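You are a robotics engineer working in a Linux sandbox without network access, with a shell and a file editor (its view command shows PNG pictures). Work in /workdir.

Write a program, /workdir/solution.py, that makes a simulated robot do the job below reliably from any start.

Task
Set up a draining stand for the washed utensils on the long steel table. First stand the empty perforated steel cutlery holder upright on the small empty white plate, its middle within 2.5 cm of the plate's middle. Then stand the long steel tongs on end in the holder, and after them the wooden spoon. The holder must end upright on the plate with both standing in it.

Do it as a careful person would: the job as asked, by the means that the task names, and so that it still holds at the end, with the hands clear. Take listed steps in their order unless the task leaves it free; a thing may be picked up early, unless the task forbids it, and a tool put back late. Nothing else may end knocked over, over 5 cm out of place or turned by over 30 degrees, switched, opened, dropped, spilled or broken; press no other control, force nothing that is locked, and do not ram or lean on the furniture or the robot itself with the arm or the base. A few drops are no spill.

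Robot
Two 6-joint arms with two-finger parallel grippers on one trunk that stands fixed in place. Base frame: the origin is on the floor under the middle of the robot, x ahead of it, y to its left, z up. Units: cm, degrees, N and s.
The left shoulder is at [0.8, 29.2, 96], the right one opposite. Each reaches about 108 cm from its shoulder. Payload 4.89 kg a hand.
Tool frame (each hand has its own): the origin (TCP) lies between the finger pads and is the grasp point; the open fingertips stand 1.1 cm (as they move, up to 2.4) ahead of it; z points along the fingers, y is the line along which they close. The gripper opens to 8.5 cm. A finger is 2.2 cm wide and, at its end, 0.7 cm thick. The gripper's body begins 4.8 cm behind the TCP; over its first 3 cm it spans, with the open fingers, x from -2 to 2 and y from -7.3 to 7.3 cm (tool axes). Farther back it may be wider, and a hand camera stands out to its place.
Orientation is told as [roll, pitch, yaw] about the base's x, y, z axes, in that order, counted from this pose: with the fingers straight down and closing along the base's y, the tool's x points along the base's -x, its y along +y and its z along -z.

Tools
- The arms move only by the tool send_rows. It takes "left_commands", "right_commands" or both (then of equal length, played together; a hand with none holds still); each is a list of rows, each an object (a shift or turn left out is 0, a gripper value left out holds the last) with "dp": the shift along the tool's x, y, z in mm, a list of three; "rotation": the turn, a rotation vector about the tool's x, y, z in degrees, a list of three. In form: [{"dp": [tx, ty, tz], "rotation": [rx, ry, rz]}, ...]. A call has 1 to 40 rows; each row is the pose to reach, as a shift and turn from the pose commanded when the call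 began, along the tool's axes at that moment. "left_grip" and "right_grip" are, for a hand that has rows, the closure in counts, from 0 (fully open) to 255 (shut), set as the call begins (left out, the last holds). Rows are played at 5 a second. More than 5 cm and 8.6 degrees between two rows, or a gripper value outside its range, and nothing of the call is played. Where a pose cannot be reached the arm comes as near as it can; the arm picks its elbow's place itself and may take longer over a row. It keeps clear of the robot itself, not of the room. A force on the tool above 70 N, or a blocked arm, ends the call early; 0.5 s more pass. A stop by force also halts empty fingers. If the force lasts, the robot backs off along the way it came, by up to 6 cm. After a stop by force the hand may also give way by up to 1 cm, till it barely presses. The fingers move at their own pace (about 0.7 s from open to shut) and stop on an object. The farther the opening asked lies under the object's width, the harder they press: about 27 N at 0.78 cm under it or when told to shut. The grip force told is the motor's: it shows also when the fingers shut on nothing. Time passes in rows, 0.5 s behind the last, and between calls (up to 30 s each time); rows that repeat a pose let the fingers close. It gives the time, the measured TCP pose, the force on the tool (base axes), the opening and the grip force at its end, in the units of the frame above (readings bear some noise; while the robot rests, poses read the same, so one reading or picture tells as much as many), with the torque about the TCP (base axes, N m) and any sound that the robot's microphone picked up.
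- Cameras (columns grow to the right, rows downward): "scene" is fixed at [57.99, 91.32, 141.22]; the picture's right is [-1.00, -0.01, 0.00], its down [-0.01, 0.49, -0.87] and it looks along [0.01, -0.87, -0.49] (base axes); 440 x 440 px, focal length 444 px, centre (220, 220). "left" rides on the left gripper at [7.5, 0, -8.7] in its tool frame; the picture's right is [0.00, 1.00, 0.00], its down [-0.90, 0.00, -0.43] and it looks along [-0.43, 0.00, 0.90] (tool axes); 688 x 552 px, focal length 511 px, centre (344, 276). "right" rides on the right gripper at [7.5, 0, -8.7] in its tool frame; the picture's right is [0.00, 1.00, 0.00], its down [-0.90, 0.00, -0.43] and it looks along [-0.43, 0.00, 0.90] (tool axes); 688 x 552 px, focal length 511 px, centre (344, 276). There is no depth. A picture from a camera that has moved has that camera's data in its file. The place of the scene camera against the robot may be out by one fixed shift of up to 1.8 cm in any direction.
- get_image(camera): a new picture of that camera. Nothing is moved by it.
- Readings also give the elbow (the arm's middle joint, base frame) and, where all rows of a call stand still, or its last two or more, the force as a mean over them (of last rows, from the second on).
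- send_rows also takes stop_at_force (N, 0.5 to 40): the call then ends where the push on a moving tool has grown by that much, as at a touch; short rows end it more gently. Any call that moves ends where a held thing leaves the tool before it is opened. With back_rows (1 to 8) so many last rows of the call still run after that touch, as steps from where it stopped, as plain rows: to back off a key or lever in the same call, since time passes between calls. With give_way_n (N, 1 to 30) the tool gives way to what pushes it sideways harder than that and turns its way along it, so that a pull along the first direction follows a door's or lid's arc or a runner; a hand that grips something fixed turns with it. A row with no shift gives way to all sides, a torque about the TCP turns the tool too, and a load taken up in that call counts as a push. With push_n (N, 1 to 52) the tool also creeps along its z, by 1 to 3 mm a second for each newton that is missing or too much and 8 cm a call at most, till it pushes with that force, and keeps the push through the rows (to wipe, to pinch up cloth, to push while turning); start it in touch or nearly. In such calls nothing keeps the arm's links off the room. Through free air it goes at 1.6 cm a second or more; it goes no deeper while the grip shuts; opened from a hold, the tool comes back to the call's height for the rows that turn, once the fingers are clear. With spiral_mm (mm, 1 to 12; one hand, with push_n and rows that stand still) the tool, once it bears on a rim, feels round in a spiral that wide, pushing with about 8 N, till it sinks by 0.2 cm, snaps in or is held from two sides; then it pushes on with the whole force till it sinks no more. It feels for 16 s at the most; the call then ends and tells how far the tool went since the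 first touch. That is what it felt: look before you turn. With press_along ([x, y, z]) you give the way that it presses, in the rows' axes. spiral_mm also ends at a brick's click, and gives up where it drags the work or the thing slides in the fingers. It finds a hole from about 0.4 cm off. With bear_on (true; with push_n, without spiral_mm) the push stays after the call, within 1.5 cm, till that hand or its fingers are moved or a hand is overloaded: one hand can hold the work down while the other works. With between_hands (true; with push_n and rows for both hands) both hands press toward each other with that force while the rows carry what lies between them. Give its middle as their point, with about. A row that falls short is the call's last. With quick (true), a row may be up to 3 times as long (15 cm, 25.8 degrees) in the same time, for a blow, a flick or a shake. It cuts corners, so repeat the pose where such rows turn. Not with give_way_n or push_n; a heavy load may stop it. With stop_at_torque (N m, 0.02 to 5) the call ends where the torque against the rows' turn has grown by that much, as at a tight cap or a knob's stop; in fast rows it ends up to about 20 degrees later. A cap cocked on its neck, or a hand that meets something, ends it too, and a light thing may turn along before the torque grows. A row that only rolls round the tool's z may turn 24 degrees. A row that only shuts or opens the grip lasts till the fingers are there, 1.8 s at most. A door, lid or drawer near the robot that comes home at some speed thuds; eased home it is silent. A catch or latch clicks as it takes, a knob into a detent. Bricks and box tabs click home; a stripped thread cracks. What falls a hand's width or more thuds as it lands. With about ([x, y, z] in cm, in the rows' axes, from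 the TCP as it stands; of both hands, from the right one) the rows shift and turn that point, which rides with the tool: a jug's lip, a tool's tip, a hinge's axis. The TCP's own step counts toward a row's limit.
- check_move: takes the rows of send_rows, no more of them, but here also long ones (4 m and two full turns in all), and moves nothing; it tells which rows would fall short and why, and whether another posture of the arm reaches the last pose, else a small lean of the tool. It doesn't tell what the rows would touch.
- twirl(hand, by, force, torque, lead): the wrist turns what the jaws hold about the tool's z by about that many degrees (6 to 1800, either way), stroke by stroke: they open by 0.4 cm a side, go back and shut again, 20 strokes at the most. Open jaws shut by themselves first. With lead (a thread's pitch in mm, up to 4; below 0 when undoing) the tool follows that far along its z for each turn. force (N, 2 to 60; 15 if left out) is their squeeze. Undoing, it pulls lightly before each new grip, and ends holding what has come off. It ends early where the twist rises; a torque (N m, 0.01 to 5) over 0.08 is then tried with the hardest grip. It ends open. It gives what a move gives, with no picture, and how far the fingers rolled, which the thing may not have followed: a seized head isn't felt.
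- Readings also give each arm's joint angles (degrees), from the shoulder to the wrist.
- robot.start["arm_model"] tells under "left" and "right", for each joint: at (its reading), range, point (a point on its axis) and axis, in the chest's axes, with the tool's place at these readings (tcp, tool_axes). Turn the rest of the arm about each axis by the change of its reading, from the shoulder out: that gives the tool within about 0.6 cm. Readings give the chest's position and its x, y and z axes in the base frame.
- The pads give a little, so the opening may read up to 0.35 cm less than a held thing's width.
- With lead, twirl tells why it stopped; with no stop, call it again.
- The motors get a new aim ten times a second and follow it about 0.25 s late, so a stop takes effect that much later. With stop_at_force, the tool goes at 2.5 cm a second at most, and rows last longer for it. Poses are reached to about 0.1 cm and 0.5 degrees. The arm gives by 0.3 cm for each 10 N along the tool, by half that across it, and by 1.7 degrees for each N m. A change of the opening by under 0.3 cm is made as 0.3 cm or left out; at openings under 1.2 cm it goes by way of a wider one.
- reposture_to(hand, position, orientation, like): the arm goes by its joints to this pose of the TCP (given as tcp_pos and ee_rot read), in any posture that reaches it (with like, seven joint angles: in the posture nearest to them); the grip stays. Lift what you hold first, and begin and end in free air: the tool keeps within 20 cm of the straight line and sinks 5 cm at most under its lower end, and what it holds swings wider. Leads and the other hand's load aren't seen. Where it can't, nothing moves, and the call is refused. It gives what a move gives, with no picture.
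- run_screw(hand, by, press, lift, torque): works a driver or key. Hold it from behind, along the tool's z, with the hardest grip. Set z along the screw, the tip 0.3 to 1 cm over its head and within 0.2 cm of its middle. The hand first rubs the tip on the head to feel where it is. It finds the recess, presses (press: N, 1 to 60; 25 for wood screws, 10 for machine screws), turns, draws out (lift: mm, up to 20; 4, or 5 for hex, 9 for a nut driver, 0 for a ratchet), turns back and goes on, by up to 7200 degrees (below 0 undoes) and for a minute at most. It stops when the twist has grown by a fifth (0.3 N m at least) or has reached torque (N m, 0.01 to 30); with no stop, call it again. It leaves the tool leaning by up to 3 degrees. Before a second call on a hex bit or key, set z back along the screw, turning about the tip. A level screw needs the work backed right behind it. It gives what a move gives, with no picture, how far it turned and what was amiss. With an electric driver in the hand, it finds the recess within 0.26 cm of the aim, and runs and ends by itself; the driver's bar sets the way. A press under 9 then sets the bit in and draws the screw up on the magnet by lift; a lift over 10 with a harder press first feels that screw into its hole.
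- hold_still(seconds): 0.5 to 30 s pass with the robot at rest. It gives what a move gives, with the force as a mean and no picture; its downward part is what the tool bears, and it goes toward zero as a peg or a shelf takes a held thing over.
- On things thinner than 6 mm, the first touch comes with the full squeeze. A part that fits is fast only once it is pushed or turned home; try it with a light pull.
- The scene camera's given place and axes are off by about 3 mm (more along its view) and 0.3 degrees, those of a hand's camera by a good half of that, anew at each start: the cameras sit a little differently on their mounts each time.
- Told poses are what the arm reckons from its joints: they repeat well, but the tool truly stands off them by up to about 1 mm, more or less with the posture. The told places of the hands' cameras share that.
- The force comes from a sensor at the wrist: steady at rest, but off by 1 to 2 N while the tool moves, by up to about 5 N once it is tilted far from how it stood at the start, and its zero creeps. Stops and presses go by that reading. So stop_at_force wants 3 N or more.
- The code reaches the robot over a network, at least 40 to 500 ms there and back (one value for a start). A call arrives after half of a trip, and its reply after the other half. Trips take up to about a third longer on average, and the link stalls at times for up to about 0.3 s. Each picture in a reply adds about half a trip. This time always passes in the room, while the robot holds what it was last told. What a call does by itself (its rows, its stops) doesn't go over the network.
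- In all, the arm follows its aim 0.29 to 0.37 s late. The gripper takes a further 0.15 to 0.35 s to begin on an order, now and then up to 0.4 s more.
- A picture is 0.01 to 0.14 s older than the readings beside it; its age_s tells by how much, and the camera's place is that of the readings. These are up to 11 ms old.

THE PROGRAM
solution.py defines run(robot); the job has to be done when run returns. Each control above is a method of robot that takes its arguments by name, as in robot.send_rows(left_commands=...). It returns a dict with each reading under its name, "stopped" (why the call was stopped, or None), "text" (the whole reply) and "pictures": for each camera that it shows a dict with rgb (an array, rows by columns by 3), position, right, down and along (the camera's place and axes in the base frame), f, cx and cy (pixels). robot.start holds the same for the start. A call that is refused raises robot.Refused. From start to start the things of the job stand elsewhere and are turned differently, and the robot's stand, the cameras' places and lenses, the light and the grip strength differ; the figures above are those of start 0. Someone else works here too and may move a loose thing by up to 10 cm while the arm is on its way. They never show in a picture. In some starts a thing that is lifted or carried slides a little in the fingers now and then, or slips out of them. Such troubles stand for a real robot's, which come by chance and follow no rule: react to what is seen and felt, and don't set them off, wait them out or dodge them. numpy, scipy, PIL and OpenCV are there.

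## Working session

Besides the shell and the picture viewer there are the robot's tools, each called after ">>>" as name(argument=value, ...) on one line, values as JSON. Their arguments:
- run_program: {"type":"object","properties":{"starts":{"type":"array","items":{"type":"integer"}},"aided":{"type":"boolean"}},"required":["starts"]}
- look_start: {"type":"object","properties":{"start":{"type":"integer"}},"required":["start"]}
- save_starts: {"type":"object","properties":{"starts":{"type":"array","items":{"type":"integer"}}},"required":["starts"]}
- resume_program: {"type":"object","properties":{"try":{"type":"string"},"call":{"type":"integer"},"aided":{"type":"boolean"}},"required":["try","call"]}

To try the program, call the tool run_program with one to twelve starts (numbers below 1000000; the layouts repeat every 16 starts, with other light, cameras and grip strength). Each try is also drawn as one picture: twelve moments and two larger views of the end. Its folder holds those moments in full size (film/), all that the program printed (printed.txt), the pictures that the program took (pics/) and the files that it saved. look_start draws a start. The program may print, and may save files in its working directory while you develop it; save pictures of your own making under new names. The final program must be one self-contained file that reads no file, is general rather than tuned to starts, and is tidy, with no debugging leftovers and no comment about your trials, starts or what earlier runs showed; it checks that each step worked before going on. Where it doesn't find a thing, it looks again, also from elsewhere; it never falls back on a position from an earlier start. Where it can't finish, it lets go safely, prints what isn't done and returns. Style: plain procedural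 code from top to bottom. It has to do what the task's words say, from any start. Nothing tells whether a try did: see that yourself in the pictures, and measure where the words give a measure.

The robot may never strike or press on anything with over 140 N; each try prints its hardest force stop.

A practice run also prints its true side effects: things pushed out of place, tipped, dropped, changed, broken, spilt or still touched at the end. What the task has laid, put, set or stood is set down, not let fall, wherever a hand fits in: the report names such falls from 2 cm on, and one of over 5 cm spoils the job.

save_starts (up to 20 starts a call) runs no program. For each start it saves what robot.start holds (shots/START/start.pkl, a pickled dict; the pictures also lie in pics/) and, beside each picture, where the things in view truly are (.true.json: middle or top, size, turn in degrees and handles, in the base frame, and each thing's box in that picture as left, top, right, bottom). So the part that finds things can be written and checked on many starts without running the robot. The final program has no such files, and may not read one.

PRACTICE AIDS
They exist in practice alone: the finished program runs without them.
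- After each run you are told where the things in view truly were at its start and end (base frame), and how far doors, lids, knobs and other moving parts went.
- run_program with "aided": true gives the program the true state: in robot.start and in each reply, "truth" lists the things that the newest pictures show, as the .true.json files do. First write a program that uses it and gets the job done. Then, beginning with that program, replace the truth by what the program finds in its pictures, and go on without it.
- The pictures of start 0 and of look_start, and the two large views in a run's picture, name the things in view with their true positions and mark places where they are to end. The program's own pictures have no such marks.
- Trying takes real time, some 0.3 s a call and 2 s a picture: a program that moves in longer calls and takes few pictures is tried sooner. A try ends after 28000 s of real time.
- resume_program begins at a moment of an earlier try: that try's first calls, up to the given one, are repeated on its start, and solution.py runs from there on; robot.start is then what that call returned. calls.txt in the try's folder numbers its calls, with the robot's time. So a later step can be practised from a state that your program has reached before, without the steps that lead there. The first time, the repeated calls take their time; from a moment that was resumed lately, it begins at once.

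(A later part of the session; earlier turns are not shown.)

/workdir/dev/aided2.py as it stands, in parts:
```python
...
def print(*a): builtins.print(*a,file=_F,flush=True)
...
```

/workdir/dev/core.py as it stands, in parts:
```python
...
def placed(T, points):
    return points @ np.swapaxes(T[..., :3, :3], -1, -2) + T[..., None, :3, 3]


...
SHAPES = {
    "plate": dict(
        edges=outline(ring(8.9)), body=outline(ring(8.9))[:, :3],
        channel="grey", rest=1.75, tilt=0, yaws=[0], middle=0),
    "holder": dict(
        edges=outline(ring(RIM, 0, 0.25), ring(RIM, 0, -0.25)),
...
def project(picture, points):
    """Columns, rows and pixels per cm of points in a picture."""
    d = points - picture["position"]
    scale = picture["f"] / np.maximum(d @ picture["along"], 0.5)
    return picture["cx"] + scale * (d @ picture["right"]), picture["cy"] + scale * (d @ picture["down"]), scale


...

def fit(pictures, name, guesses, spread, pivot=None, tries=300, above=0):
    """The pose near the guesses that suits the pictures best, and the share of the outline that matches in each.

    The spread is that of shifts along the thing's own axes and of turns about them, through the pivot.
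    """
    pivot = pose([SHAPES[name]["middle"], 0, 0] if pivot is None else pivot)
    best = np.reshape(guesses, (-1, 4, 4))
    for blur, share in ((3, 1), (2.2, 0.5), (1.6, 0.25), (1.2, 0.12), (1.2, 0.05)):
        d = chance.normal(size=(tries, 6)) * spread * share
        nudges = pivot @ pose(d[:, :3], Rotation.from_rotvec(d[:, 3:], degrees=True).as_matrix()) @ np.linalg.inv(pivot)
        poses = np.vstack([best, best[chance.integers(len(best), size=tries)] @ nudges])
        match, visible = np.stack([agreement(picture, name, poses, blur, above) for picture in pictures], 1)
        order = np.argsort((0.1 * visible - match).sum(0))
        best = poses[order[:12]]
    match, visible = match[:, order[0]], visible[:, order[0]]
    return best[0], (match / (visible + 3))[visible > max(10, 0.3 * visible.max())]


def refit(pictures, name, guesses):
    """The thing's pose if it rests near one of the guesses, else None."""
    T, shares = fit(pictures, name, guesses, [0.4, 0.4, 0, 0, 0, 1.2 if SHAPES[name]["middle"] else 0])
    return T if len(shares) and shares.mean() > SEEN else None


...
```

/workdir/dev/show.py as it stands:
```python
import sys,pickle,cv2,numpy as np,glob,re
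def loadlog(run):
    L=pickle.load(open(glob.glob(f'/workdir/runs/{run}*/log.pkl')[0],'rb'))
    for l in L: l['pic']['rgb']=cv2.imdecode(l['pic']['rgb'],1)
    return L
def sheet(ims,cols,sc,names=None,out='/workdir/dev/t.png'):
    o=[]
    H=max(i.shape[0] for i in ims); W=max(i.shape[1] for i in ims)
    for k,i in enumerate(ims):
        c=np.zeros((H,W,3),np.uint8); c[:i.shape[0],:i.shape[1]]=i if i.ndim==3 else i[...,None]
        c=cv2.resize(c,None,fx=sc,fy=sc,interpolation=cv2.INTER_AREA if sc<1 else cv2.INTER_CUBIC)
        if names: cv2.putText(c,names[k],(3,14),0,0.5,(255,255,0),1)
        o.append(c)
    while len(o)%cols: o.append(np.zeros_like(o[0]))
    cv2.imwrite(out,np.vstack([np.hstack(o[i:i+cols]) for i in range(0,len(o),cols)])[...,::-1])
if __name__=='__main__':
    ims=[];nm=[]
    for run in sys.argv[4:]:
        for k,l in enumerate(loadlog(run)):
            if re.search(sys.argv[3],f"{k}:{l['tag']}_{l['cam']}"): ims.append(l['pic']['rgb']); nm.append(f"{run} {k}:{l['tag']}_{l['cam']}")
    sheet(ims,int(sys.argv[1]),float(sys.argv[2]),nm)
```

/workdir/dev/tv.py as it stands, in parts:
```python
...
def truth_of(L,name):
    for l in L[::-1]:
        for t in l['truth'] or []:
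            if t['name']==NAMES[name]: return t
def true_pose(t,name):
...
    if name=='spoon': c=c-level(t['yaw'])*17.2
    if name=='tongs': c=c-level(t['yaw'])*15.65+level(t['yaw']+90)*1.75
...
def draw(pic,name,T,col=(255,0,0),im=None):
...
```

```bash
        grip(robot, hand, SHAPES[name]["pinch"][1] + 0.8)
        T = tool(hand)
        move(robot, hand, [backed(T, 5)], cm=0.5)
        move(robot, hand, [backed(T, 12), shifted(backed(T, 18), UP * 12)])
        return True
    return False


def leaning_guesses(name, count=12000):
    """Poses in which a utensil may stand in the holder."""
    rim = world["holder"][:3, 3]
    foot = rim - UP * HOLDER_DEPTH + level(chance.uniform(0, 360, count)) * 3.6 * np.sqrt(chance.random((count, 1)))
    side = chance.uniform(0, 360, count)
    mouth = rim + level(side) * (3.7 if name == "tongs" else 4.3) * np.minimum(chance.uniform(0.2, 3, (count, 1)), 1)
    spin = chance.normal(0, 8, count) if name == "tongs" else chance.uniform(0, 360, count)
    return pose(foot, axes(mouth - foot, level(side + spin)))


def stands_in_holder(pictures, name):
    """Whether the pictures all show the utensil standing on the holder's floor; notes its pose if so."""
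    rim = world["holder"][:3, 3]
    guesses = np.vstack([leaning_guesses(name), world[name][None]])
    T, shares = fit(pictures, name, guesses, [0.8, 0.4, 0.4, 15, 2.5, 2.5], tries=1500, above=rim[2])
    foot = T[:3, 3] - rim + UP * HOLDER_DEPTH
    if len(shares) < 2 or shares.min() < 0.6 * SEEN or shares.mean() < 0.85 * SEEN:
        return False
    if np.linalg.norm(foot[:2]) > RIM or abs(foot[2]) > 4 or T[2, 0] < 0.75:
        return False
    world[name] = T
    return True


def inspect(robot, names):
    """Look at the stand with both hands, again from elsewhere if need be; gives the utensils that stand in it."""
    found = []
    for azimuth, slant in ((55, 55), (30, 65), (75, 45)):
        target = world["holder"][:3, 3] + UP * 5
        pictures = [look(robot, hand, viewpoint(target, -azimuth * SIDE[hand], slant, 50)) for hand in SIDE]
        for name in ("plate", "holder"):
            T = refit(pictures, name, world[name])
            T = find(pictures, name) if T is None else T
            world[name] = world[name] if T is None else T
        found += [name for name in names if name not in found and stands_in_holder(pictures, name)]
        if T is not None and len(found) == len(names):
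            break
    return found


def stand_utensil(robot, name):
    """Stand a utensil on end in the holder; True if it stands there."""
    for _ in range(8):
        hand = "left" if middle(name, world[name])[1] > world["holder"][1, 3] else "right"
        move(robot, OTHER[hand], [side_view(OTHER[hand])], width=OPEN)
        if not locate(robot, hand, name):
            return False
        lay = world[name]
        picked = pick_utensil(robot, hand, name)
        if picked is None:
            continue
        held, way = picked
        if not put_in(robot, hand, name, held):
            lay_back(robot, hand, way)
        if name in inspect(robot, [name]):
            return True
        world[name] = lay
    return False


# ---------------------------------------------------------------- the job

def run(robot):
    now.update(robot.start)
    missing = survey(robot)
    if missing:
        print("Nothing is done. Not found:", ", ".join(missing))
    elif not stand_holder(robot):
        print("Not done: the holder isn't on the plate, and the tongs and the spoon aren't in it.")
    elif not stand_utensil(robot, "tongs"):
        print("Not done: the tongs and the spoon aren't in the holder.")
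    elif not stand_utensil(robot, "spoon"):
        print("Not done: the spoon isn't in the holder.")
    else:
        found = inspect(robot, ["tongs", "spoon"])
        print(f"In the holder: {found}; it is {apart(world['holder'], world['plate']):.1f} cm off the plate's middle.")
    for hand in SIDE:
        park(robot, hand)
E
cat > harness.py <<'E'


# ================= practice harness (not part of the final program)
import builtins, pickle, time, traceback
_F=open('out.txt','w'); LOG=[]; TRUTH={}
def log(*a): builtins.print(*a,file=_F,flush=True)
np.set_printoptions(precision=2,suppress=True,linewidth=200)
NAMES={'plate':'side plate','holder':'cutlery holder','tongs':'long tongs','spoon':'wooden spoon'}
def _tr(name):
    t=TRUTH.get(NAMES[name]); return t and (t['centre'],t.get('yaw'),t.get('tilt'),t.get('foot_top_z'))
def _short(v):
    if isinstance(v,np.ndarray) and v.shape==(4,4): return f'<{v[:3,3]} x{v[:3,0]}>'
    if isinstance(v,np.ndarray): return str(v) if v.size<8 else f'arr{v.shape}'
    if isinstance(v,dict): return 'pic'
    if isinstance(v,(list,tuple)): return '['+','.join(_short(k) for k in v[:6])+']'
    if isinstance(v,float): return '%.2f'%v
    return str(v) if isinstance(v,(str,int,bool,np.bool_,type(None))) else ''
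def _wrap(fn,args=True):
    f=globals()[fn]
    def g(*a,**k):
        t=time.process_time(); r=f(*a,**k)
        names=[x for x in a if isinstance(x,str)]
        log(f"  {fn}{names} -> {_short(r)} cpu {time.process_time()-t:.1f}",*[_tr(n) for n in names if n in NAMES and fn in('fit','stands_in_holder','put_in','reach_down')])
        return r
    globals()[fn]=g
for fn in 'fit plan_pick plan_stand reach_down pick_holder carry_holder holder_offset locate put_in stands_in_holder reachable lay_back survey'.split(): _wrap(fn)
_play=play
def play(robot,hand,poses,width=None,**o):
    r=_play(robot,hand,poses,width,**o)
    for t in now.get('truth') or []: TRUTH[t['name']]=t
    E=np.linalg.inv(poses[-1])@tool(hand); e=np.linalg.norm(E[:3,3])
    log(f"t={now['time']} {hand[0]} {now[hand+'_tcp_pos']} {now[hand+'_ee_rot']} w {now[hand+'_gripper_width']} F {now[hand+'_contact_force']}",o or '',('ERR %.1f q %s'%(e,now[hand+'_joint angles'])) if e>0.4 and r else '',('STOP '+now['stopped'][:70]) if now['stopped'] else '',[l for l in now['text'].split('\n') if 'sound' in l or 'thud' in l] or '')
    return r
def look(robot,hand,T=None):
    import sys
    if T is not None: move(robot,hand,[T],width=OPEN)
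    r=robot.get_image(camera=hand); p=r['pictures'][hand]
    for t in r.get('truth') or []: TRUTH[t['name']]=t
    f=sys._getframe(1); tag=f.f_code.co_name if f.f_code.co_name[0]!='<' else f.f_back.f_code.co_name
    LOG.append(dict(tag=tag,cam=hand,truth=r.get('truth'),pic=dict(p),tools={h:tool(h) for h in SIDE},widths={h:now[h+'_gripper_width'] for h in SIDE},world={k:v for k,v in world.items() if k!='clutter'}))
    log('  pic',len(LOG)-1,tag,hand)
    return prepared(p,tool(hand),now[hand+'_gripper_width'])
_run=run
def run(robot):
    try: _run(robot)
    except Exception: log(traceback.format_exc()); raise
    finally:
        for l in LOG: l['pic']['rgb']=cv2.imencode('.png',l['pic']['rgb'])[1]
        pickle.dump(LOG,open('log.pkl','wb')); pickle.dump(world,open('world.pkl','wb'))
        log('END',[(n,_tr(n)) for n in NAMES])
E
cat > build.sh <<'E'
cd /workdir/dev; cat core.py harness.py > ../solution.py
E
cat > tv.py <<'E'
import sys,time
from show import *
import core
from core import *
np.set_printoptions(precision=2,suppress=True,linewidth=200)
NAMES={'plate':'side plate','holder':'cutlery holder','tongs':'long tongs','spoon':'wooden spoon'}
def pic_of(l): return prepared(l['pic'],l['tools'][l['cam']],l['widths'][l['cam']])
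def pics_of(L): return [pic_of(l) for l in L]
def truth_of(L,name):
    for l in L[::-1]:
        for t in l['truth'] or []:
            if t['name']==NAMES[name]: return t
def true_pose(t,name):
    c=np.array(t['centre']);base=TABLE
    if name=='spoon': c=c-level(t['yaw'])*17.2
    if name=='tongs': c=c-level(t['yaw'])*15.65+level(t['yaw']+90)*1.75
    if name=='holder': base=t['foot_top_z'][0]
    return lying(name,c[0],c[1],t['yaw'],base)
def draw(pic,name,T,col=(255,0,0),im=None):
    e=SHAPES[name]['edges'];P=placed(T,e[:,:3]);Q=placed(T,e[:,:3]+0.1*e[:,4:])
    u,v,s=project(pic,P);u2,v2,_=project(pic,Q);t=(u2-u)+1j*(v2-v);t/=abs(t)
    n=1j*t*e[:,3]*s
    im=pic['rgb'].copy() if im is None else im
    for a,b in zip(u+n.real,v+n.imag):
        if abs(a)<2000 and abs(b)<2000: cv2.circle(im,(int(round(a)),int(round(b))),1,col,-1)
    return im
E
cat > t1.py <<'E'
from tv import *
for run in ('006_start2','006_start3','004_start0','006_start1'):
    L=loadlog(run)
    for k,l in enumerate(L):
        name=l['tag'].split('_')[0]
        if l['tag'] in('holder_pre','holder_near','tongs_pre','spoon_pre'):
            T0=true_pose(truth_of(L[:k+1],name),name);p=pic_of(l)
            T,sh=fit([p],name,T0,[0.4,0.4,0,0,0,1.2]);T2,sh2=fit([p],name,shifted(T0,[3,2,0]),[0.4,0.4,0,0,0,1.2])
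            print(run,k,l['tag'],middle(name,T)-middle(name,T0),sh,'| wrong',middle(name,T2)-middle(name,T0),sh2)
        if l['tag'].endswith('stood2') and L[k-1]['tag']==l['tag']:
            P=pics_of(L[k-1:k+1]);world['holder']=true_pose(truth_of(L[:k+1],'holder'),'holder')
            for n in('tongs','spoon'):
                t=time.time();T,sh=fit(P,n,leaning_guesses(n),[0.8,0.4,0.4,15,2.5,2.5],tries=1500,above=99)
                tr=truth_of(L[:k+1],n)
                print(run,k,l['tag'],n,sh,'foot',T[:3,3]-world['holder'][:3,3],'tilt %.0f'%np.degrees(np.arccos(T[2,0])),middle(n,T),tr['centre'],tr['foot_top_z'],'%.1f'%(time.time()-t))
E
python3 t1.py
```

```text
006_start2 4 holder_pre [-0.05  0.35  0.  ] [0.52] | wrong [1.16 0.81 0.  ] [0.15]
006_start2 5 holder_near [0.52 0.14 0.  ] [0.51] | wrong [0.8  1.24 0.  ] [0.12]
006_start2 14 tongs_pre [ 0.22 -0.67  0.01] [0.56] | wrong [4.46 2.28 0.  ] [0.14]
006_start2 15 tongs_pre [ 0.18 -1.08  0.01] [0.58] | wrong [ 4.02  2.26 -0.  ] [0.19]
006_start2 16 tongs_pre [ 0.12 -1.15  0.01] [0.53] | wrong [4.2  1.78 0.01] [0.23]
006_start2 25 tongs_stood2 tongs [0.39 0.66] foot [ -2.1   -0.29 -13.04] tilt 25 [ 85.21 -13.34 100.91] [84.7, -15.7, 100.6] [86.1, 115.1] 1.0
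006_start2 25 tongs_stood2 spoon [ 0.2 -0. ] foot [ -6.29  -2.25 -14.44] tilt 9 [ 74.57 -14.92 102.16] [81.6, 36.7, 85.8] [85.0, 86.6] 0.5
006_start2 27 spoon_pre [0.17 0.01 0.  ] [0.7] | wrong [1.65 0.65 0.  ] [0.28]
006_start2 28 spoon_pre [0.12 0.21 0.  ] [0.7] | wrong [1.58 1.2  0.  ] [0.39]
006_start2 29 spoon_pre [0.09 0.49 0.  ] [0.67] | wrong [1.58 1.38 0.  ] [0.45]
006_start2 37 spoon_stood2 tongs [0.64 0.4 ] foot [ -2.29  -0.82 -12.92] tilt 26 [ 85.07 -13.31 100.91] [84.7, -15.6, 100.6] [86.1, 115.2] 0.8
006_start2 37 spoon_stood2 spoon [0.55 0.49] foot [ -0.66  -0.77 -12.52] tilt 17 [ 75.21 -14.09 103.5 ] [74.2, -14.1, 106.9] [89.9, 124.0] 0.5
006_start3 4 holder_pre [-0.34 -0.01  0.  ] [0.46] | wrong [1.15 3.04 0.  ] [0.06]
006_start3 5 holder_near [-0.46 -0.67  0.  ] [0.38] | wrong [1.83 0.83 0.  ] [0.16]
006_start3 6 holder_pre [-0.29 -0.06  0.  ] [0.43] | wrong [1.48 2.22 0.  ] [0.1]
006_start3 7 holder_near [-0.16 -0.08  0.  ] [0.44] | wrong [2.29 1.93 0.  ] [0.07]
006_start3 16 tongs_pre [ 0.45 -1.08  0.01] [0.58] | wrong [ 4.16  2.41 -0.  ] [0.12]
006_start3 17 tongs_pre [ 0.35 -1.2   0.02] [0.55] | wrong [4.77 1.46 0.01] [0.19]
006_start3 18 tongs_pre [ 0.2  -0.93  0.01] [0.51] | wrong [ 4.24  2.51 -0.  ] [0.24]
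006_start3 27 tongs_stood2 tongs [0.32 0.61] foot [ -2.41  -1.34 -12.98] tilt 26 [ 77.95  -7.77 100.82] [78.1, -9.8, 100.6] [86.1, 115.1] 0.9
006_start3 27 tongs_stood2 spoon [0.  0.2] foot [ -2.1   -2.55 -13.77] tilt 30 [ 78.42  -6.59 100.69] [64.0, 21.8, 85.8] [85.0, 86.6] 0.5
006_start3 29 spoon_pre [ 0.25 -0.04  0.  ] [0.68] | wrong [1.67 1.35 0.  ] [0.26]
006_start3 30 spoon_pre [ 0.24 -0.07  0.  ] [0.67] | wrong [1.66 1.09 0.  ] [0.41]
006_start3 31 spoon_pre [ 0.3  -0.52  0.  ] [0.62] | wrong [1.62 1.83 0.  ] [0.45]
006_start3 39 spoon_stood2 tongs [0.62 0.34] foot [ -2.45  -1.25 -12.91] tilt 26 [ 78.14  -7.76 100.9 ] [78.2, -9.8, 100.6] [86.1, 115.2] 0.7
006_start3 39 spoon_stood2 spoon [0.56 0.52] foot [ -3.44  -1.66 -12.14] tilt 4 [ 69.77 -12.09 104.62] [70.0, -12.0, 106.0] [88.6, 123.3] 0.5
004_start0 4 holder_pre [0.01 0.06 0.  ] [0.46] | wrong [1.24 1.88 0.  ] [0.08]
004_start0 5 holder_near [0.11 0.09 0.  ] [0.47] | wrong [ 3.17 -0.03  0.  ] [0.08]
004_start0 6 holder_near [ 0.36 -0.05  0.  ] [0.41] | wrong [1.35 1.04 0.  ] [0.13]
004_start0 13 tongs_pre [ 0.07 -0.09  0.  ] [0.57] | wrong [4.56 2.21 0.  ] [0.14]
004_start0 14 tongs_pre [-0.14  0.41 -0.01] [0.52] | wrong [4.23 1.83 0.  ] [0.19]
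004_start0 26 spoon_pre [-0.02 -0.15  0.  ] [0.7] | wrong [1.53 1.41 0.  ] [0.28]
004_start0 27 spoon_pre [0.04 0.07 0.  ] [0.67] | wrong [1.56 0.81 0.  ] [0.37]
006_start1 4 holder_pre [ 0.06 -0.09  0.  ] [0.51] | wrong [1.26 1.54 0.  ] [0.12]
006_start1 5 holder_near [0.02 0.01 0.  ] [0.48] | wrong [3.48 2.04 0.  ] [0.03]
006_start1 14 tongs_pre [ 0.12 -0.85  0.01] [0.59] | wrong [ 4.38  2.76 -0.01] [0.13]
006_start1 15 tongs_pre [ 0.04 -0.43  0.01] [0.57] | wrong [ 4.43  3.11 -0.01] [0.2]
006_start1 16 tongs_pre [-0.05 -0.44  0.01] [0.54] | wrong [4.39 1.88 0.01] [0.24]
```

```bash
cd /workdir/dev; python3 - <<'E'
s=open('core.py').read()
s=s.replace('''fit(pictures, name, guesses, [0.4, 0.4, 0, 0, 0, 1.2 if SHAPES[name]["middle"] else 0])''','''fit(pictures, name, guesses, [0.7, 0.7, 0, 0, 0, 1.5 if SHAPES[name]["middle"] else 0])''')
s=s.replace("pivot=None, tries=300, above=0","pivot=None, tries=600, above=0")
s=s.replace('''tries=1500, above=rim[2])
''','''tries=1500, above=rim[2])
    T, shares = fit(pictures, name, T, [3, 0.1, 0.1, 60 if name == "spoon" else 5, 0.3, 0.3], tries=1500, above=rim[2])
''')
open('core.py','w').write(s)
s=open('t1.py').read()
s=s.replace("tries=1500,above=99)\n","tries=1500,above=99)\n                T,sh=fit(P,n,T,[3,.1,.1,60 if n=='spoon' else 5,.3,.3],tries=1500,above=99)\n")
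open('t1.py','w').write(s)
E
python3 t1.py | grep stood2; sh build.sh
```

```text
006_start2 25 tongs_stood2 tongs [0.39 0.66] foot [ -2.1   -0.2  -13.05] tilt 25 [ 85.2  -13.31 100.92] [84.7, -15.7, 100.6] [86.1, 115.1] 1.3
006_start2 25 tongs_stood2 spoon [] foot [ 13.71   1.05 -26.22] tilt 34 [ 84.36 -13.85  87.46] [81.6, 36.7, 85.8] [85.0, 86.6] 0.9
006_start2 37 spoon_stood2 tongs [0.64 0.4 ] foot [ -2.29  -0.79 -12.88] tilt 26 [ 85.08 -13.29 100.95] [84.7, -15.6, 100.6] [86.1, 115.2] 1.2
006_start2 37 spoon_stood2 spoon [0.62 0.61] foot [-1.95 -0.58 -8.21] tilt 17 [ 74.   -13.63 107.8 ] [74.2, -14.1, 106.9] [89.9, 124.0] 0.9
006_start3 27 tongs_stood2 tongs [0.32 0.61] foot [ -2.39  -1.24 -13.02] tilt 26 [ 77.95  -7.73 100.8 ] [78.1, -9.8, 100.6] [86.1, 115.1] 1.3
006_start3 27 tongs_stood2 spoon [0.   0.28] foot [ -3.68  -3.82 -18.35] tilt 29 [76.79 -7.98 96.17] [64.0, 21.8, 85.8] [85.0, 86.6] 0.8
006_start3 39 spoon_stood2 tongs [0.64 0.34] foot [ -2.32  -1.28 -12.9 ] tilt 26 [ 78.19  -7.76 100.94] [78.2, -9.8, 100.6] [86.1, 115.2] 1.2
006_start3 39 spoon_stood2 spoon [0.64 0.58] foot [ -3.31  -1.63 -10.36] tilt 4 [ 69.71 -12.09 106.4 ] [70.0, -12.0, 106.0] [88.6, 123.3] 0.7
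```

>>> run_program(starts=[32], aided=true)

```text
start 32: the program ran to its end; ended at 1090 s after 546 calls; force stops 0; side effects: none; picture: runs/011_start32/film.png
truly, at the start (base frame, cm): cutlery holder middle [82.0, 16.2, 91.8], turned 72.0 degrees; side plate middle [75.6, -5.1, 85.9], turned 14.0 degrees; long tongs middle [69.4, -42.7, 86.3], turned -77.0 degrees; wooden spoon middle [71.0, 30.8, 85.8], turned -90.0 degrees
truly, at the end (base frame, cm): cutlery holder middle [74.9, -5.1, 92.5], turned 62.0 degrees; side plate middle [75.6, -5.1, 85.9], turned 14.0 degrees; long tongs middle [67.1, -40.7, 86.3], turned -85.0 degrees; wooden spoon middle [71.8, 30.6, 85.8], turned -91.0 degrees; serving spoon middle [83.4, -40.7, 100.0], turned 119.0 degrees
truly, parts that move: tongs arm turns from 0 (shut) to 14 (open) degrees: -0 at the start, -0 to -0 on the way, -0 at the end
Not done: the spoon isn't in the holder.
```

```bash
cd /workdir; wc -l runs/011_start32/out.txt; grep -v "^  pic" runs/011_start32/out.txt | cut -c1-210 | sed -n '16,150p'
```

```text
850 runs/011_start32/out.txt
  fit['plate'] -> [<[75.34 -4.92 86.75] x[1. 0. 0.]>,arr(8,)] cpu 0.8 ([75.6, -5.1, 85.9], 14.0, 0, [85.0, 86.8])
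  fit['holder'] -> [<[81.82 16.37 98.3 ] x[1. 0. 0.]>,[0.49 0.58 0.58 0.53]] cpu 0.7 ([82.0, 16.2, 91.8], 72.0, 0, [85.0, 98.5])
  fit['tongs'] -> [<[ 67.32 -26.69  85.95] x[ 0.22 -0.97  0.01]>,[0.47 0.56 0.51 0.51 0.53 0.53]] cpu 0.9 ([69.4, -42.7, 86.3], -77.0, 0, [85.0, 87.6])
  fit['spoon'] -> [<[70.95 48.08 85.8 ] x[-0.01 -1.    0.  ]>,[0.62 0.58 0.67 0.66 0.68]] cpu 0.8 ([71.0, 30.8, 85.8], -90.0, 0, [85.0, 86.6])
  survey[] -> [] cpu 15.6
t=39.6 r [60.36, -15.01, 122.12] [0.1, -14.7, 44.6] w 8.51 F [0.4, 0.1, 0.1]    
  reachable['left'] -> True cpu 0.0
t=42.1 l [83.49, 21.4, 119.16] [-4.7, -24.8, -16.9] w 4.52 F [0.3, -0.1, -0.6]    
t=43.6 l [83.4, 21.47, 112.01] [-4.7, -24.9, -16.8] w 4.52 F [0.4, 0.0, 0.5]    
  fit['holder'] -> [<[82.14 16.2  98.3 ] x[1. 0. 0.]>,[0.61]] cpu 0.0 ([82.0, 16.2, 91.8], 72.0, 0, [85.0, 98.5])
t=45.4 l [83.41, 21.44, 102.08] [-4.4, -25.2, -16.6] w 4.52 F [1.1, -0.3, 0.4]    
  fit['holder'] -> [<[81.91 16.35 98.3 ] x[1. 0. 0.]>,[0.51]] cpu 0.0 ([82.0, 16.2, 91.8], 72.0, 0, [85.0, 98.5])
t=48.8 l [83.37, 21.51, 97.1] [-4.3, -24.7, -16.7] w 4.52 F [1.1, 0.0, 0.1] {'stop_at_force': 4}   
  fit['holder'] -> [<[82.36 15.91 98.3 ] x[1. 0. 0.]>,[0.38]] cpu 0.0 ([82.0, 16.2, 91.8], 72.0, 0, [85.0, 98.5])
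  reach_down['left', 'holder'] -> True cpu 0.2 ([82.0, 16.2, 91.8], 72.0, 0, [85.0, 98.5])
t=51.6 l [83.37, 21.47, 97.14] [-4.4, -24.7, -16.6] w 0.87 F [0.8, -0.1, -0.2]    
t=53.7 l [83.39, 21.47, 100.56] [-4.6, -24.7, -16.6] w 0.87 F [0.8, -0.5, -2.0]    
t=59.8 l [78.19, -0.33, 100.93] [-4.4, -24.7, -32.2] w 0.87 F [0.4, 0.5, -2.1]    
  fit['plate'] -> [<[88.78  5.99 86.75] x[1. 0. 0.]>,[0.64]] cpu 0.1 ([75.6, -5.1, 85.9], 14.0, 0, [85.0, 86.8])
  fit['holder'] -> [<[ 75.46  -4.61 102.41] x[ 0.82 -0.57  0.01]>,[0.5]] cpu 0.1 ([75.6, -4.6, 95.6], 55.0, 1, [88.8, 102.5])
t=65.7 l [90.22, 10.19, 100.62] [-4.8, -24.6, -21.9] w 0.87 F [-14.2, -6.9, 0.7]  ERR 0.7 q [9.4, 47.0, 0.0, 52.4, 122.5, 80.1, -11.5]  
  fit['plate'] -> [<[75.36 -5.14 86.75] x[1. 0. 0.]>,[0.57]] cpu 0.1 ([75.6, -5.1, 85.9], 14.0, 0, [85.0, 86.8])
  fit['holder'] -> [<[ 88.42   5.71 101.87] x[ 0.89 -0.45  0.06]>,[0.39]] cpu 0.1 ([88.5, 5.5, 95.3], 65.0, 2, [88.3, 102.4])
t=71.6 l [78.22, -0.64, 100.59] [-3.8, -20.9, -28.9] w 0.87 F [0.6, -0.7, -1.8]  ERR 0.6 q [19.3, 38.7, 0.0, 65.2, 123.9, 82.8, -9.1]  
  fit['plate'] -> [<[88.65  4.86 86.75] x[1. 0. 0.]>,[0.59]] cpu 0.1 ([75.6, -5.1, 85.9], 14.0, 0, [85.0, 86.8])
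  fit['holder'] -> [<[ 76.04  -5.05 101.86] x[ 0.78 -0.62 -0.06]>,[0.49]] cpu 0.1 ([75.8, -4.9, 95.2], 59.0, 2, [88.2, 102.2])
t=77.3 l [89.76, 9.65, 100.61] [-5.6, -23.9, -14.3] w 0.87 F [-0.9, 0.4, -1.1]    
  fit['plate'] -> [<[75.37 -5.18 86.75] x[1. 0. 0.]>,[0.58]] cpu 0.1 ([75.6, -5.1, 85.9], 14.0, 0, [85.0, 86.8])
  fit['holder'] -> [<[ 88.82   4.99 101.73] x[ 0.91 -0.41  0.06]>,[0.36]] cpu 0.1 ([88.6, 4.7, 95.4], 73.0, 2, [88.3, 102.4])
t=82.8 l [77.07, -0.67, 101.02] [-4.2, -21.2, -24.6] w 0.87 F [0.3, -0.5, -2.0]    
  fit['plate'] -> [<[88.06  4.97 86.75] x[1. 0. 0.]>,[0.63]] cpu 0.1 ([75.6, -5.1, 85.9], 14.0, 0, [85.0, 86.8])
  fit['holder'] -> [<[ 75.1   -5.21 102.24] x[ 0.78 -0.62  0.01]>,[0.53]] cpu 0.1 ([75.0, -5.2, 95.7], 63.0, 2, [88.7, 102.7])
t=89.6 l [77.11, -0.75, 98.0] [-4.1, -20.8, -24.6] w 0.87 F [0.8, 0.3, 0.3] {'stop_at_force': 4}  STOP stopped in row 29 (left hand): the force on the tool changed by as muc 
  carry_holder['left'] -> True cpu 1.3
t=92.0 l [77.11, -0.75, 98.0] [-4.1, -20.8, -24.6] w 3.51 F [1.1, 0.1, 0.0]    
t=93.7 l [77.04, -0.74, 101.99] [-4.1, -20.8, -24.6] w 3.51 F [0.8, -0.1, -0.3]    
t=95.8 l [77.09, -0.87, 120.97] [-4.1, -20.8, -24.6] w 3.51 F [1.0, 0.1, -0.6]    
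t=97.7 l [72.89, 15.09, 122.08] [0.2, -14.5, -45.0] w 8.51 F [0.6, -0.7, 0.1]    
t=99.8 r [72.9, -5.14, 121.94] [0.0, -14.4, 45.2] w 8.51 F [0.5, -0.2, 0.2]    
  fit['plate'] -> [<[75.56 -4.75 86.75] x[1. 0. 0.]>,[0.43 0.21]] cpu 0.1 ([75.6, -5.1, 85.9], 14.0, 0, [85.0, 86.8])
  fit['holder'] -> [<[75.14 -5.17 98.3 ] x[1. 0. 0.]>,[0.4  0.45]] cpu 0.1 ([74.9, -5.1, 92.5], 62.0, 0, [85.7, 99.2])
  fit['holder'] -> [<[74.93 -4.92 99.  ] x[1. 0. 0.]>,[0.45 0.54]] cpu 0.1 ([74.9, -5.1, 92.5], 62.0, 0, [85.7, 99.2])
  holder_offset['left'] -> 0.65 cpu 0.6
t=102.6 l [57.7, 27.24, 133.83] [-0.1, -36.6, -61.6] w 8.51 F [0.7, 0.2, -0.2]    
t=105.7 r [60.18, -37.77, 123.85] [0.2, -5.8, -0.2] w 8.51 F [0.1, 0.0, 0.1]    
t=107.5 r [66.7, -47.79, 126.47] [-0.1, 4.2, -0.2] w 8.51 F [-0.1, 0.1, 0.0]    
  fit['tongs'] -> [<[ 67.41 -26.78  85.95] x[ 0.22 -0.97  0.01]>,[0.5  0.53]] cpu 0.2 ([69.4, -42.7, 86.3], -77.0, 0, [85.0, 87.6])
  locate['right', 'tongs'] -> True cpu 1.1
  reachable['right'] -> True cpu 0.0
  plan_pick['right', 'tongs'] -> [<[ 69.06 -45.87  87.63] x[-0.1   0.93  0.34]>,2.40,<[17.37  0.35  8.28] x[-0.93  0.12 -0.35]>,[<[ 69.06 -45.87  90.03] x[-0.1   0.93  0.34]>,<[ 66.06 -43.87  90.38] x[0.03 0.94
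t=112.6 r [70.09, -56.04, 115.85] [-0.3, 20.0, -84.1] w 2.39 F [0.6, -0.5, 0.4]    
t=114.9 r [69.58, -51.0, 101.74] [-0.3, 20.0, -84.0] w 2.39 F [0.8, 0.3, 0.4]    
  fit['tongs'] -> [<[ 67.88 -26.92  85.95] x[ 0.22 -0.97  0.01]>,[0.66]] cpu 0.1 ([69.4, -42.7, 86.3], -77.0, 0, [85.0, 87.6])
t=116.9 r [69.66, -47.5, 92.25] [0.0, 19.8, -83.9] w 2.39 F [0.4, 0.4, 0.4]    
  fit['tongs'] -> [<[ 67.93 -27.75  85.96] x[ 0.23 -0.97  0.01]>,[0.58]] cpu 0.0 ([69.4, -42.7, 86.3], -77.0, 0, [85.0, 87.6])
t=119.8 r [69.59, -46.11, 88.61] [0.3, 20.2, -83.8] w 2.39 F [0.8, 0.0, 0.6] {'stop_at_force': 5}   
t=123.9 r [69.52, -45.87, 87.63] [0.0, 19.8, -84.4] w 2.39 F [0.8, 0.1, 1.4] {'stop_at_force': 4}  STOP stopped in row 18 (right hand): the force on the tool changed by as mu 
t=124.8 r [69.51, -45.9, 87.83] [0.0, 19.8, -84.4] w 2.39 F [0.8, -0.6, 0.0]    
  fit['tongs'] -> [<[ 68.02 -27.83  85.96] x[ 0.22 -0.98  0.01]>,[0.52]] cpu 0.0 ([69.4, -42.7, 86.3], -77.0, 0, [85.0, 87.6])
  reach_down['right', 'tongs'] -> True cpu 0.2 ([69.4, -42.7, 86.3], -77.0, 0, [85.0, 87.6])
t=127.2 r [69.51, -45.9, 87.83] [0.0, 19.8, -84.3] w 0.25 F [0.9, -0.5, 0.0]    
t=130.3 r [66.11, -43.84, 90.43] [-0.1, 20.0, -91.8] w 0.25 F [1.2, -0.3, -0.6]    
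t=133.0 r [65.96, -43.88, 95.34] [0.0, 20.4, -92.2] w 0.25 F [0.8, -0.2, -1.4]    
t=136.9 r [66.06, -43.82, 120.99] [-0.1, 19.8, -92.3] w 0.25 F [0.8, -0.3, -1.5]    
  plan_stand['right', 'tongs'] -> None cpu 0.0
  put_in['right', 'tongs'] -> False cpu 0.0 ([66.6, -40.7, 119.5], -85.0, 0, [118.1, 120.8])
t=137.8 r [66.06, -43.84, 121.02] [0.1, 20.2, -91.8] w 0.25 F [1.1, -0.2, -1.0]    
t=151.6 r [66.07, -43.94, 90.42] [0.0, 20.0, -92.4] w 0.25 F [0.6, 0.0, -0.3] {'stop_at_force': 5}   
t=157.1 r [66.09, -43.89, 87.84] [-0.1, 19.9, -92.0] w 0.25 F [0.4, 0.0, 0.8] {'stop_at_force': 4}  STOP stopped in row 25 (right hand): the force on the tool changed by as mu 
t=159.4 r [66.09, -43.89, 87.84] [-0.1, 19.9, -92.0] w 1.67 F [0.5, -0.1, 0.4]    
t=161.1 r [66.02, -43.9, 91.82] [-0.1, 19.9, -92.0] w 1.67 F [0.9, -0.1, -0.3]    
t=163.8 r [65.98, -43.82, 120.97] [0.1, 19.8, -92.0] w 1.67 F [1.0, 0.3, 0.3]    
  lay_back['right'] -> None cpu 0.0
t=165.2 l [57.62, 19.73, 128.8] [0.2, -29.7, -55.0] w 8.51 F [0.4, 0.5, 0.0]    
t=171.8 r [57.7, -29.62, 128.78] [0.0, -29.3, 55.2] w 8.51 F [1.0, 0.0, 0.2]    
  fit['plate'] -> [<[75.53 -4.89 86.75] x[1. 0. 0.]>,[0.45 0.35]] cpu 0.1 ([75.6, -5.1, 85.9], 14.0, 0, [85.0, 86.8])
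  fit['holder'] -> [<[74.91 -5.03 99.  ] x[1. 0. 0.]>,[0.5  0.47]] cpu 0.1 ([74.9, -5.1, 92.5], 62.0, 0, [85.7, 99.2])
  fit['tongs'] -> [<[79.74 -6.94 85.53] x[-0.19 -0.17  0.97]>,[0.11 0.37]] cpu 0.9 ([66.7, -40.8, 86.3], -85.0, 0, [85.0, 87.6])
  fit['tongs'] -> [<[79.45 -7.58 88.4 ] x[-0.21 -0.17  0.96]>,[0.12 0.35]] cpu 0.3 ([66.7, -40.8, 86.3], -85.0, 0, [85.0, 87.6])
  stands_in_holder['tongs'] -> False cpu 1.1 ([66.7, -40.8, 86.3], -85.0, 0, [85.0, 87.6])
t=175.2 l [45.39, 12.03, 123.3] [0.0, -39.3, -30.2] w 8.51 F [1.3, -0.5, 0.0]    
t=177.3 r [45.46, -22.03, 123.23] [0.2, -39.9, 29.9] w 8.51 F [0.5, 0.0, 1.4]    
  fit['plate'] -> [<[75.27 -4.97 86.75] x[1. 0. 0.]>,[0.48 0.46]] cpu 0.1 ([75.6, -5.1, 85.9], 14.0, 0, [85.0, 86.8])
  fit['holder'] -> [<[74.89 -4.95 99.  ] x[1. 0. 0.]>,[0.55 0.51]] cpu 0.1 ([74.9, -5.1, 92.5], 62.0, 0, [85.7, 99.2])
  fit['tongs'] -> [<[77.45 -3.89 85.76] x[-0.18 -0.13  0.98]>,[0.06 0.34]] cpu 0.8 ([66.7, -40.8, 86.3], -85.0, 0, [85.0, 87.6])
  fit['tongs'] -> [<[77.4  -4.03 88.3 ] x[-0.2  -0.13  0.97]>,[0.05 0.32]] cpu 0.3 ([66.7, -40.8, 86.3], -85.0, 0, [85.0, 87.6])
  stands_in_holder['tongs'] -> False cpu 1.1 ([66.7, -40.8, 86.3], -85.0, 0, [85.0, 87.6])
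t=181.4 l [68.32, 19.62, 133.64] [-0.1, -19.5, -75.0] w 8.51 F [0.5, -0.2, -0.1]    
t=184.2 r [68.34, -29.39, 133.64] [0.3, -19.6, 75.0] w 8.51 F [0.4, 0.1, 0.1]    
  fit['plate'] -> [<[75.69 -5.04 86.75] x[1. 0. 0.]>,[0.35 0.37]] cpu 0.1 ([75.6, -5.1, 85.9], 14.0, 0, [85.0, 86.8])
  fit['holder'] -> [<[75.02 -4.84 99.  ] x[1. 0. 0.]>,[0.51 0.49]] cpu 0.1 ([74.9, -5.1, 92.5], 62.0, 0, [85.7, 99.2])
  fit['tongs'] -> [<[70.7  -2.98 86.31] x[-0.02 -0.2   0.98]>,[0.16 0.16]] cpu 0.8 ([66.7, -40.8, 86.3], -85.0, 0, [85.0, 87.6])
  fit['tongs'] -> [<[70.6  -3.29 88.16] x[-0.01 -0.21  0.98]>,[0.18 0.15]] cpu 0.3 ([66.7, -40.8, 86.3], -85.0, 0, [85.0, 87.6])
  stands_in_holder['tongs'] -> False cpu 1.1 ([66.7, -40.8, 86.3], -85.0, 0, [85.0, 87.6])
t=187.3 l [57.7, 27.25, 133.78] [-0.1, -36.9, -61.4] w 8.51 F [0.0, -0.5, 0.1]    
t=191.0 r [60.3, -37.86, 123.98] [-0.3, -5.5, 0.0] w 8.51 F [0.4, 0.5, 0.3]    
t=192.8 r [66.67, -47.88, 126.42] [0.1, 4.3, 0.1] w 8.51 F [0.0, 0.1, 0.4]    
  fit['tongs'] -> [<[ 66.97 -24.65  85.95] x[ 0.08 -1.    0.01]>,[0.45 0.55]] cpu 0.2 ([66.7, -40.8, 86.3], -85.0, 0, [85.0, 87.6])
  locate['right', 'tongs'] -> True cpu 1.2
  reachable['right'] -> True cpu 0.0
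  plan_pick['right', 'tongs'] -> [<[ 65.89 -43.78  87.63] x[0.04 0.94 0.34]>,2.40,<[17.37  0.35  8.28] x[-0.93  0.12 -0.35]>,[<[ 65.89 -43.78  90.03] x[0.04 0.94 0.34]>,<[ 65.89 -43.78  90.38] x[0.04 0.94 0.34]
t=198.4 r [65.43, -54.08, 115.85] [0.3, 19.7, -92.1] w 2.39 F [0.6, 0.4, 0.3]    
t=200.7 r [65.68, -48.8, 101.72] [-0.4, 20.0, -92.2] w 2.39 F [0.4, 0.4, 0.8]    
  fit['tongs'] -> [<[ 67.26 -24.81  85.95] x[ 0.09 -1.    0.01]>,[0.65]] cpu 0.1 ([66.7, -40.8, 86.3], -85.0, 0, [85.0, 87.6])
t=202.5 r [66.23, -45.53, 92.33] [0.2, 20.3, -92.5] w 2.39 F [0.7, 0.0, 0.1]    
  fit['tongs'] -> [<[ 67.14 -25.99  85.96] x[ 0.09 -1.    0.01]>,[0.57]] cpu 0.1 ([66.7, -40.8, 86.3], -85.0, 0, [85.0, 87.6])
t=205.6 r [66.3, -44.16, 88.62] [0.1, 19.9, -92.1] w 2.39 F [0.5, 0.0, 0.7] {'stop_at_force': 5}   
t=209.7 r [66.22, -43.84, 87.63] [0.1, 19.9, -92.1] w 2.39 F [0.7, 0.4, 1.3] {'stop_at_force': 4}  STOP stopped in row 18 (right hand): the force on the tool changed by as mu 
t=210.6 r [66.27, -43.76, 87.83] [0.1, 19.9, -92.1] w 2.39 F [0.6, -0.1, 0.5]    
  fit['tongs'] -> [<[ 67.23 -25.84  85.96] x[ 0.08 -1.    0.01]>,[0.52]] cpu 0.0 ([66.7, -40.8, 86.3], -85.0, 0, [85.0, 87.6])
  reach_down['right', 'tongs'] -> True cpu 0.2 ([66.7, -40.8, 86.3], -85.0, 0, [85.0, 87.6])
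t=213.0 r [66.27, -43.77, 87.82] [0.1, 19.9, -92.0] w 0.25 F [0.8, 0.2, 0.0]    
t=214.9 r [65.89, -43.8, 90.37] [0.0, 19.9, -92.1] w 0.25 F [0.6, 0.2, -1.4]    
t=217.6 r [65.87, -43.81, 95.41] [-0.4, 20.0, -92.3] w 0.25 F [0.4, 0.2, -1.4]    
t=221.4 r [65.85, -43.81, 120.99] [-0.1, 20.1, -92.2] w 0.25 F [1.0, -0.1, -0.9]    
  plan_stand['right', 'tongs'] -> None cpu 0.0
  put_in['right', 'tongs'] -> False cpu 0.0 ([66.4, -40.8, 119.5], -85.0, 0, [118.1, 120.9])
t=222.3 r [65.85, -43.83, 121.05] [0.4, 19.9, -92.1] w 0.25 F [0.8, -0.3, -0.9]    
t=236.1 r [65.84, -43.74, 90.4] [-0.2, 20.1, -92.3] w 0.25 F [0.5, -0.3, -0.4] {'stop_at_force': 5}   
t=241.7 r [65.85, -43.72, 87.8] [-0.1, 20.0, -92.3] w 0.25 F [0.3, -0.4, 1.1] {'stop_at_force': 4}  STOP stopped in row 25 (right hand): the force on the tool changed by as mu 
t=244.0 r [65.85, -43.72, 87.8] [-0.2, 20.0, -92.3] w 1.67 F [0.2, -0.3, 0.8]    
t=245.7 r [65.85, -43.71, 91.83] [-0.1, 20.0, -92.3] w 1.67 F [0.5, 0.1, -0.1]    
t=248.4 r [65.89, -43.85, 120.96] [-0.1, 20.0, -92.3] w 1.67 F [0.5, -0.1, 0.2]    
  lay_back['right'] -> None cpu 0.0
t=249.7 l [57.75, 19.83, 128.85] [-0.1, -29.8, -54.9] w 8.51 F [0.3, 0.0, 0.4]    
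t=256.2 r [57.73, -29.5, 128.91] [0.2, -29.5, 55.1] w 8.51 F [1.1, -0.2, 0.6]    
  fit['plate'] -> [<[75.55 -4.91 86.75] x[1. 0. 0.]>,[0.46 0.36]] cpu 0.2 ([75.6, -5.1, 85.9], 14.0, 0, [85.0, 86.8])
  fit['holder'] -> [<[74.98 -4.97 99.  ] x[1. 0. 0.]>,[0.48 0.47]] cpu 0.2 ([74.9, -5.1, 92.5], 62.0, 0, [85.7, 99.2])
  fit['tongs'] -> [<[77.9  -9.56 85.14] x[0.08 0.1  0.99]>,[0.08 0.47]] cpu 1.0 ([66.4, -40.7, 86.3], -85.0, 0, [85.0, 87.6])
  fit['tongs'] -> [<[77.88 -9.97 84.07] x[0.08 0.11 0.99]>,[0.11 0.5 ]] cpu 0.3 ([66.4, -40.7, 86.3], -85.0, 0, [85.0, 87.6])
  stands_in_holder['tongs'] -> False cpu 1.3 ([66.4, -40.7, 86.3], -85.0, 0, [85.0, 87.6])
t=259.9 l [45.44, 12.04, 123.16] [-0.2, -39.7, -29.8] w 8.51 F [1.3, -0.5, 0.1]    
t=261.8 r [45.57, -22.01, 123.18] [0.1, -39.8, 30.0] w 8.51 F [0.8, -0.2, 0.9]    
  fit['plate'] -> [<[75.28 -4.96 86.75] x[1. 0. 0.]>,[0.48 0.45]] cpu 0.2 ([75.6, -5.1, 85.9], 14.0, 0, [85.0, 86.8])
  fit['holder'] -> [<[74.91 -4.94 99.  ] x[1. 0. 0.]>,[0.54 0.5 ]] cpu 0.2 ([74.9, -5.1, 92.5], 62.0, 0, [85.7, 99.2])
```

View /workdir/runs/011_start32/film.png

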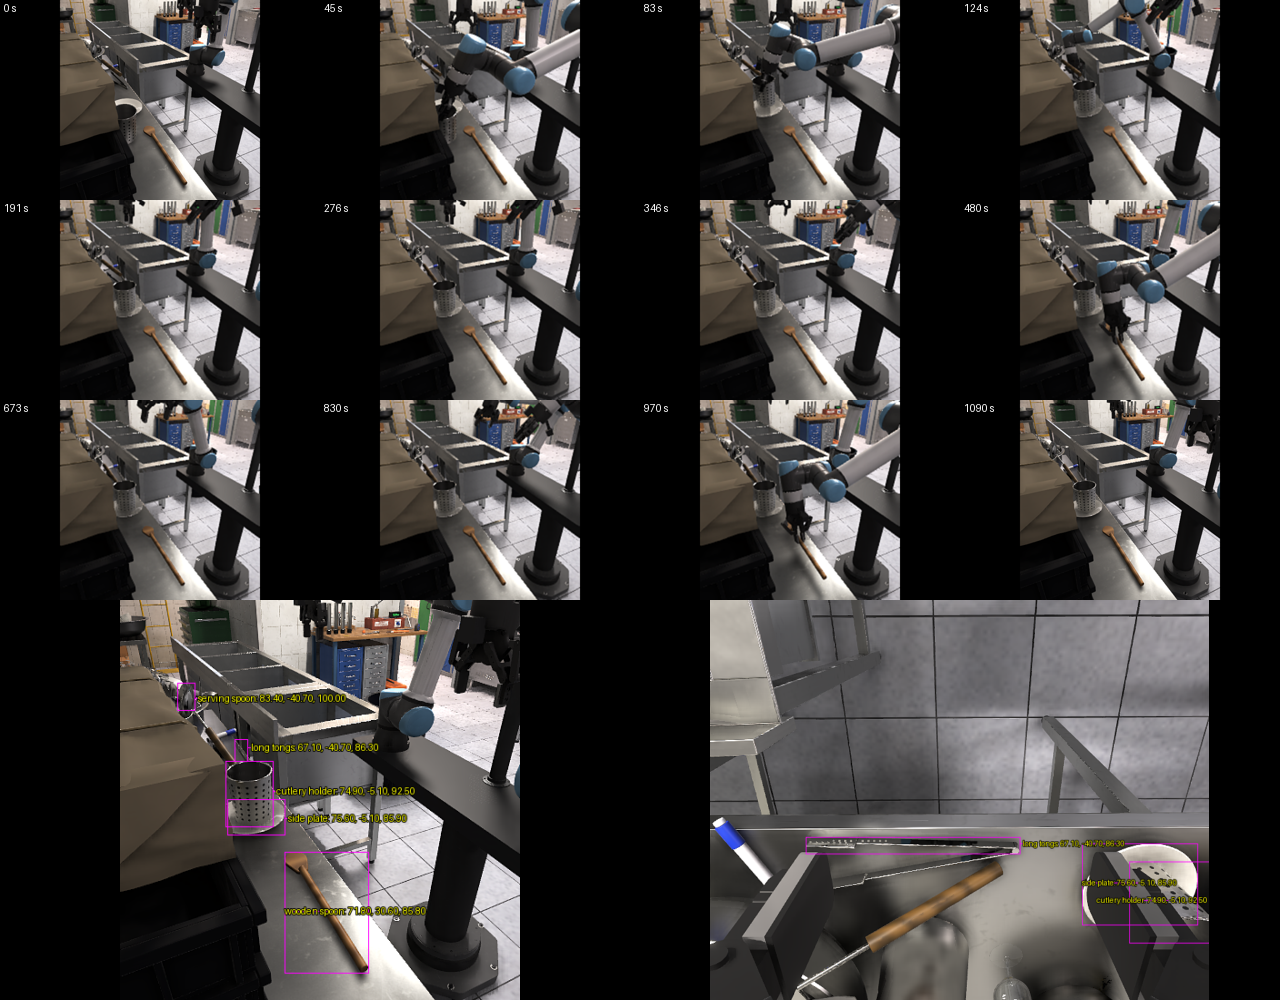

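```bash
cd /workdir/dev; grep -B3 "stands_in_holder.*True" ../runs/011_start32/out.txt | cut -c1-170; grep "fit\['tongs'\].*x\[.* 0.[89][0-9]\]" ../runs/011_start32/out.txt | sed 's/.*>,//' | cut -c1-14 | tr '\n' ' '
cat > t2.py <<'E'
from tv import *
L=loadlog('011_start32');print([f"{k}:{l['tag']}_{l['cam'][0]}" for k,l in enumerate(L)][:45])
T=true_pose(truth_of(L[:10],'tongs'),'tongs');print(T[:3,3])
ims=[]
for k in [5]+[k for k,l in enumerate(L) if l['tag']=='reach_down' and l['cam']=='right'][:2]:
    p=pic_of(L[k]);T2,sh=fit([p],'tongs',T,[.5,.5,0,0,0,1]);print(k,T2[:3,3],sh)
    if k==5:
        u,v,_=project(p,placed(T2,SHAPES['tongs']['body']));a,b,c,d=int(u.min())-15,int(u.max())+15,int(v.min())-15,int(v.max())+15
        ims+=[cv2.resize(i[c:d,a:b],None,fx=4,fy=4,interpolation=cv2.INTER_CUBIC) for i in(p['rgb'],draw(p,'tongs',T2))]
        top=np.vstack(ims);ims=[]
    else: ims.append(draw(p,'tongs',T2))
bot=np.hstack(ims);W=max(top.shape[1],bot.shape[1])
cv2.imwrite('t.png',np.vstack([np.pad(i,((0,0),(0,W-i.shape[1]),(0,0))) for i in(top,bot)])[...,::-1])
E
python3 t2.py
```

```text
  fit['holder'] -> [<[74.95 -5.04 99.  ] x[1. 0. 0.]>,[0.47 0.46]] cpu 0.2 ([74.9, -5.1, 92.5], 62.0, 0, [85.7, 99.2])
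  fit['tongs'] -> [<[77.33 -8.1  86.62] x[-0.09 -0.17  0.98]>,[0.18 0.32]] cpu 1.0 ([67.1, -40.7, 86.3], -85.0, 0, [85.0, 87.6])
  fit['tongs'] -> [<[77.86 -8.45 85.43] x[-0.1  -0.15  0.98]>,[0.21 0.36]] cpu 0.3 ([67.1, -40.7, 86.3], -85.0, 0, [85.0, 87.6])
  stands_in_holder['tongs'] -> True cpu 1.3 ([67.1, -40.7, 86.3], -85.0, 0, [85.0, 87.6])
[0.11 0.37]] c [0.12 0.35]] c [0.06 0.34]] c [0.05 0.32]] c [0.16 0.16]] c [0.18 0.15]] c [0.08 0.47]] c [0.11 0.5 ]] c [0.02 0.39]] c [0.08 0.35]] c [0.21 0.17]] c [0.16 0.27]] c [0.09 0.47]] c [0.1  0.49]] c [0.03 0.41]] c [0.06 0.35]] c [0.18 0.32]] c [0.21 0.36]] c ['0:survey_r', '1:survey_r', '2:survey_r', '3:survey_r', '4:survey_r', '5:survey_r', '6:survey_r', '7:survey_r', '8:survey_r', '9:survey_r', '10:survey_l', '11:survey_l', '12:survey_l', '13:survey_l', '14:survey_l', '15:reach_down_l', '16:reach_down_l', '17:reach_down_l', '18:carry_holder_r', '19:carry_holder_l', '20:carry_holder_r', '21:carry_holder_l', '22:carry_holder_r', '23:carry_holder_l', '24:carry_holder_r', '25:carry_holder_l', '26:carry_holder_r', '27:carry_holder_l', '28:holder_offset_l', '29:holder_offset_r', '30:locate_r', '31:locate_r', '32:reach_down_r', '33:reach_down_r', '34:reach_down_r', '35:inspect_l', '36:inspect_r', '37:inspect_l', '38:inspect_r', '39:inspect_l', '40:inspect_r', '41:locate_r', '42:locate_r', '43:reach_down_r', '44:reach_down_r']
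[ 67.58 -27.06  85.95]
5 [ 67.26 -26.77  85.95] [0.53]
32 [ 67.89 -26.92  85.95] [0.66]
33 [ 67.93 -27.78  85.96] [0.58]
```

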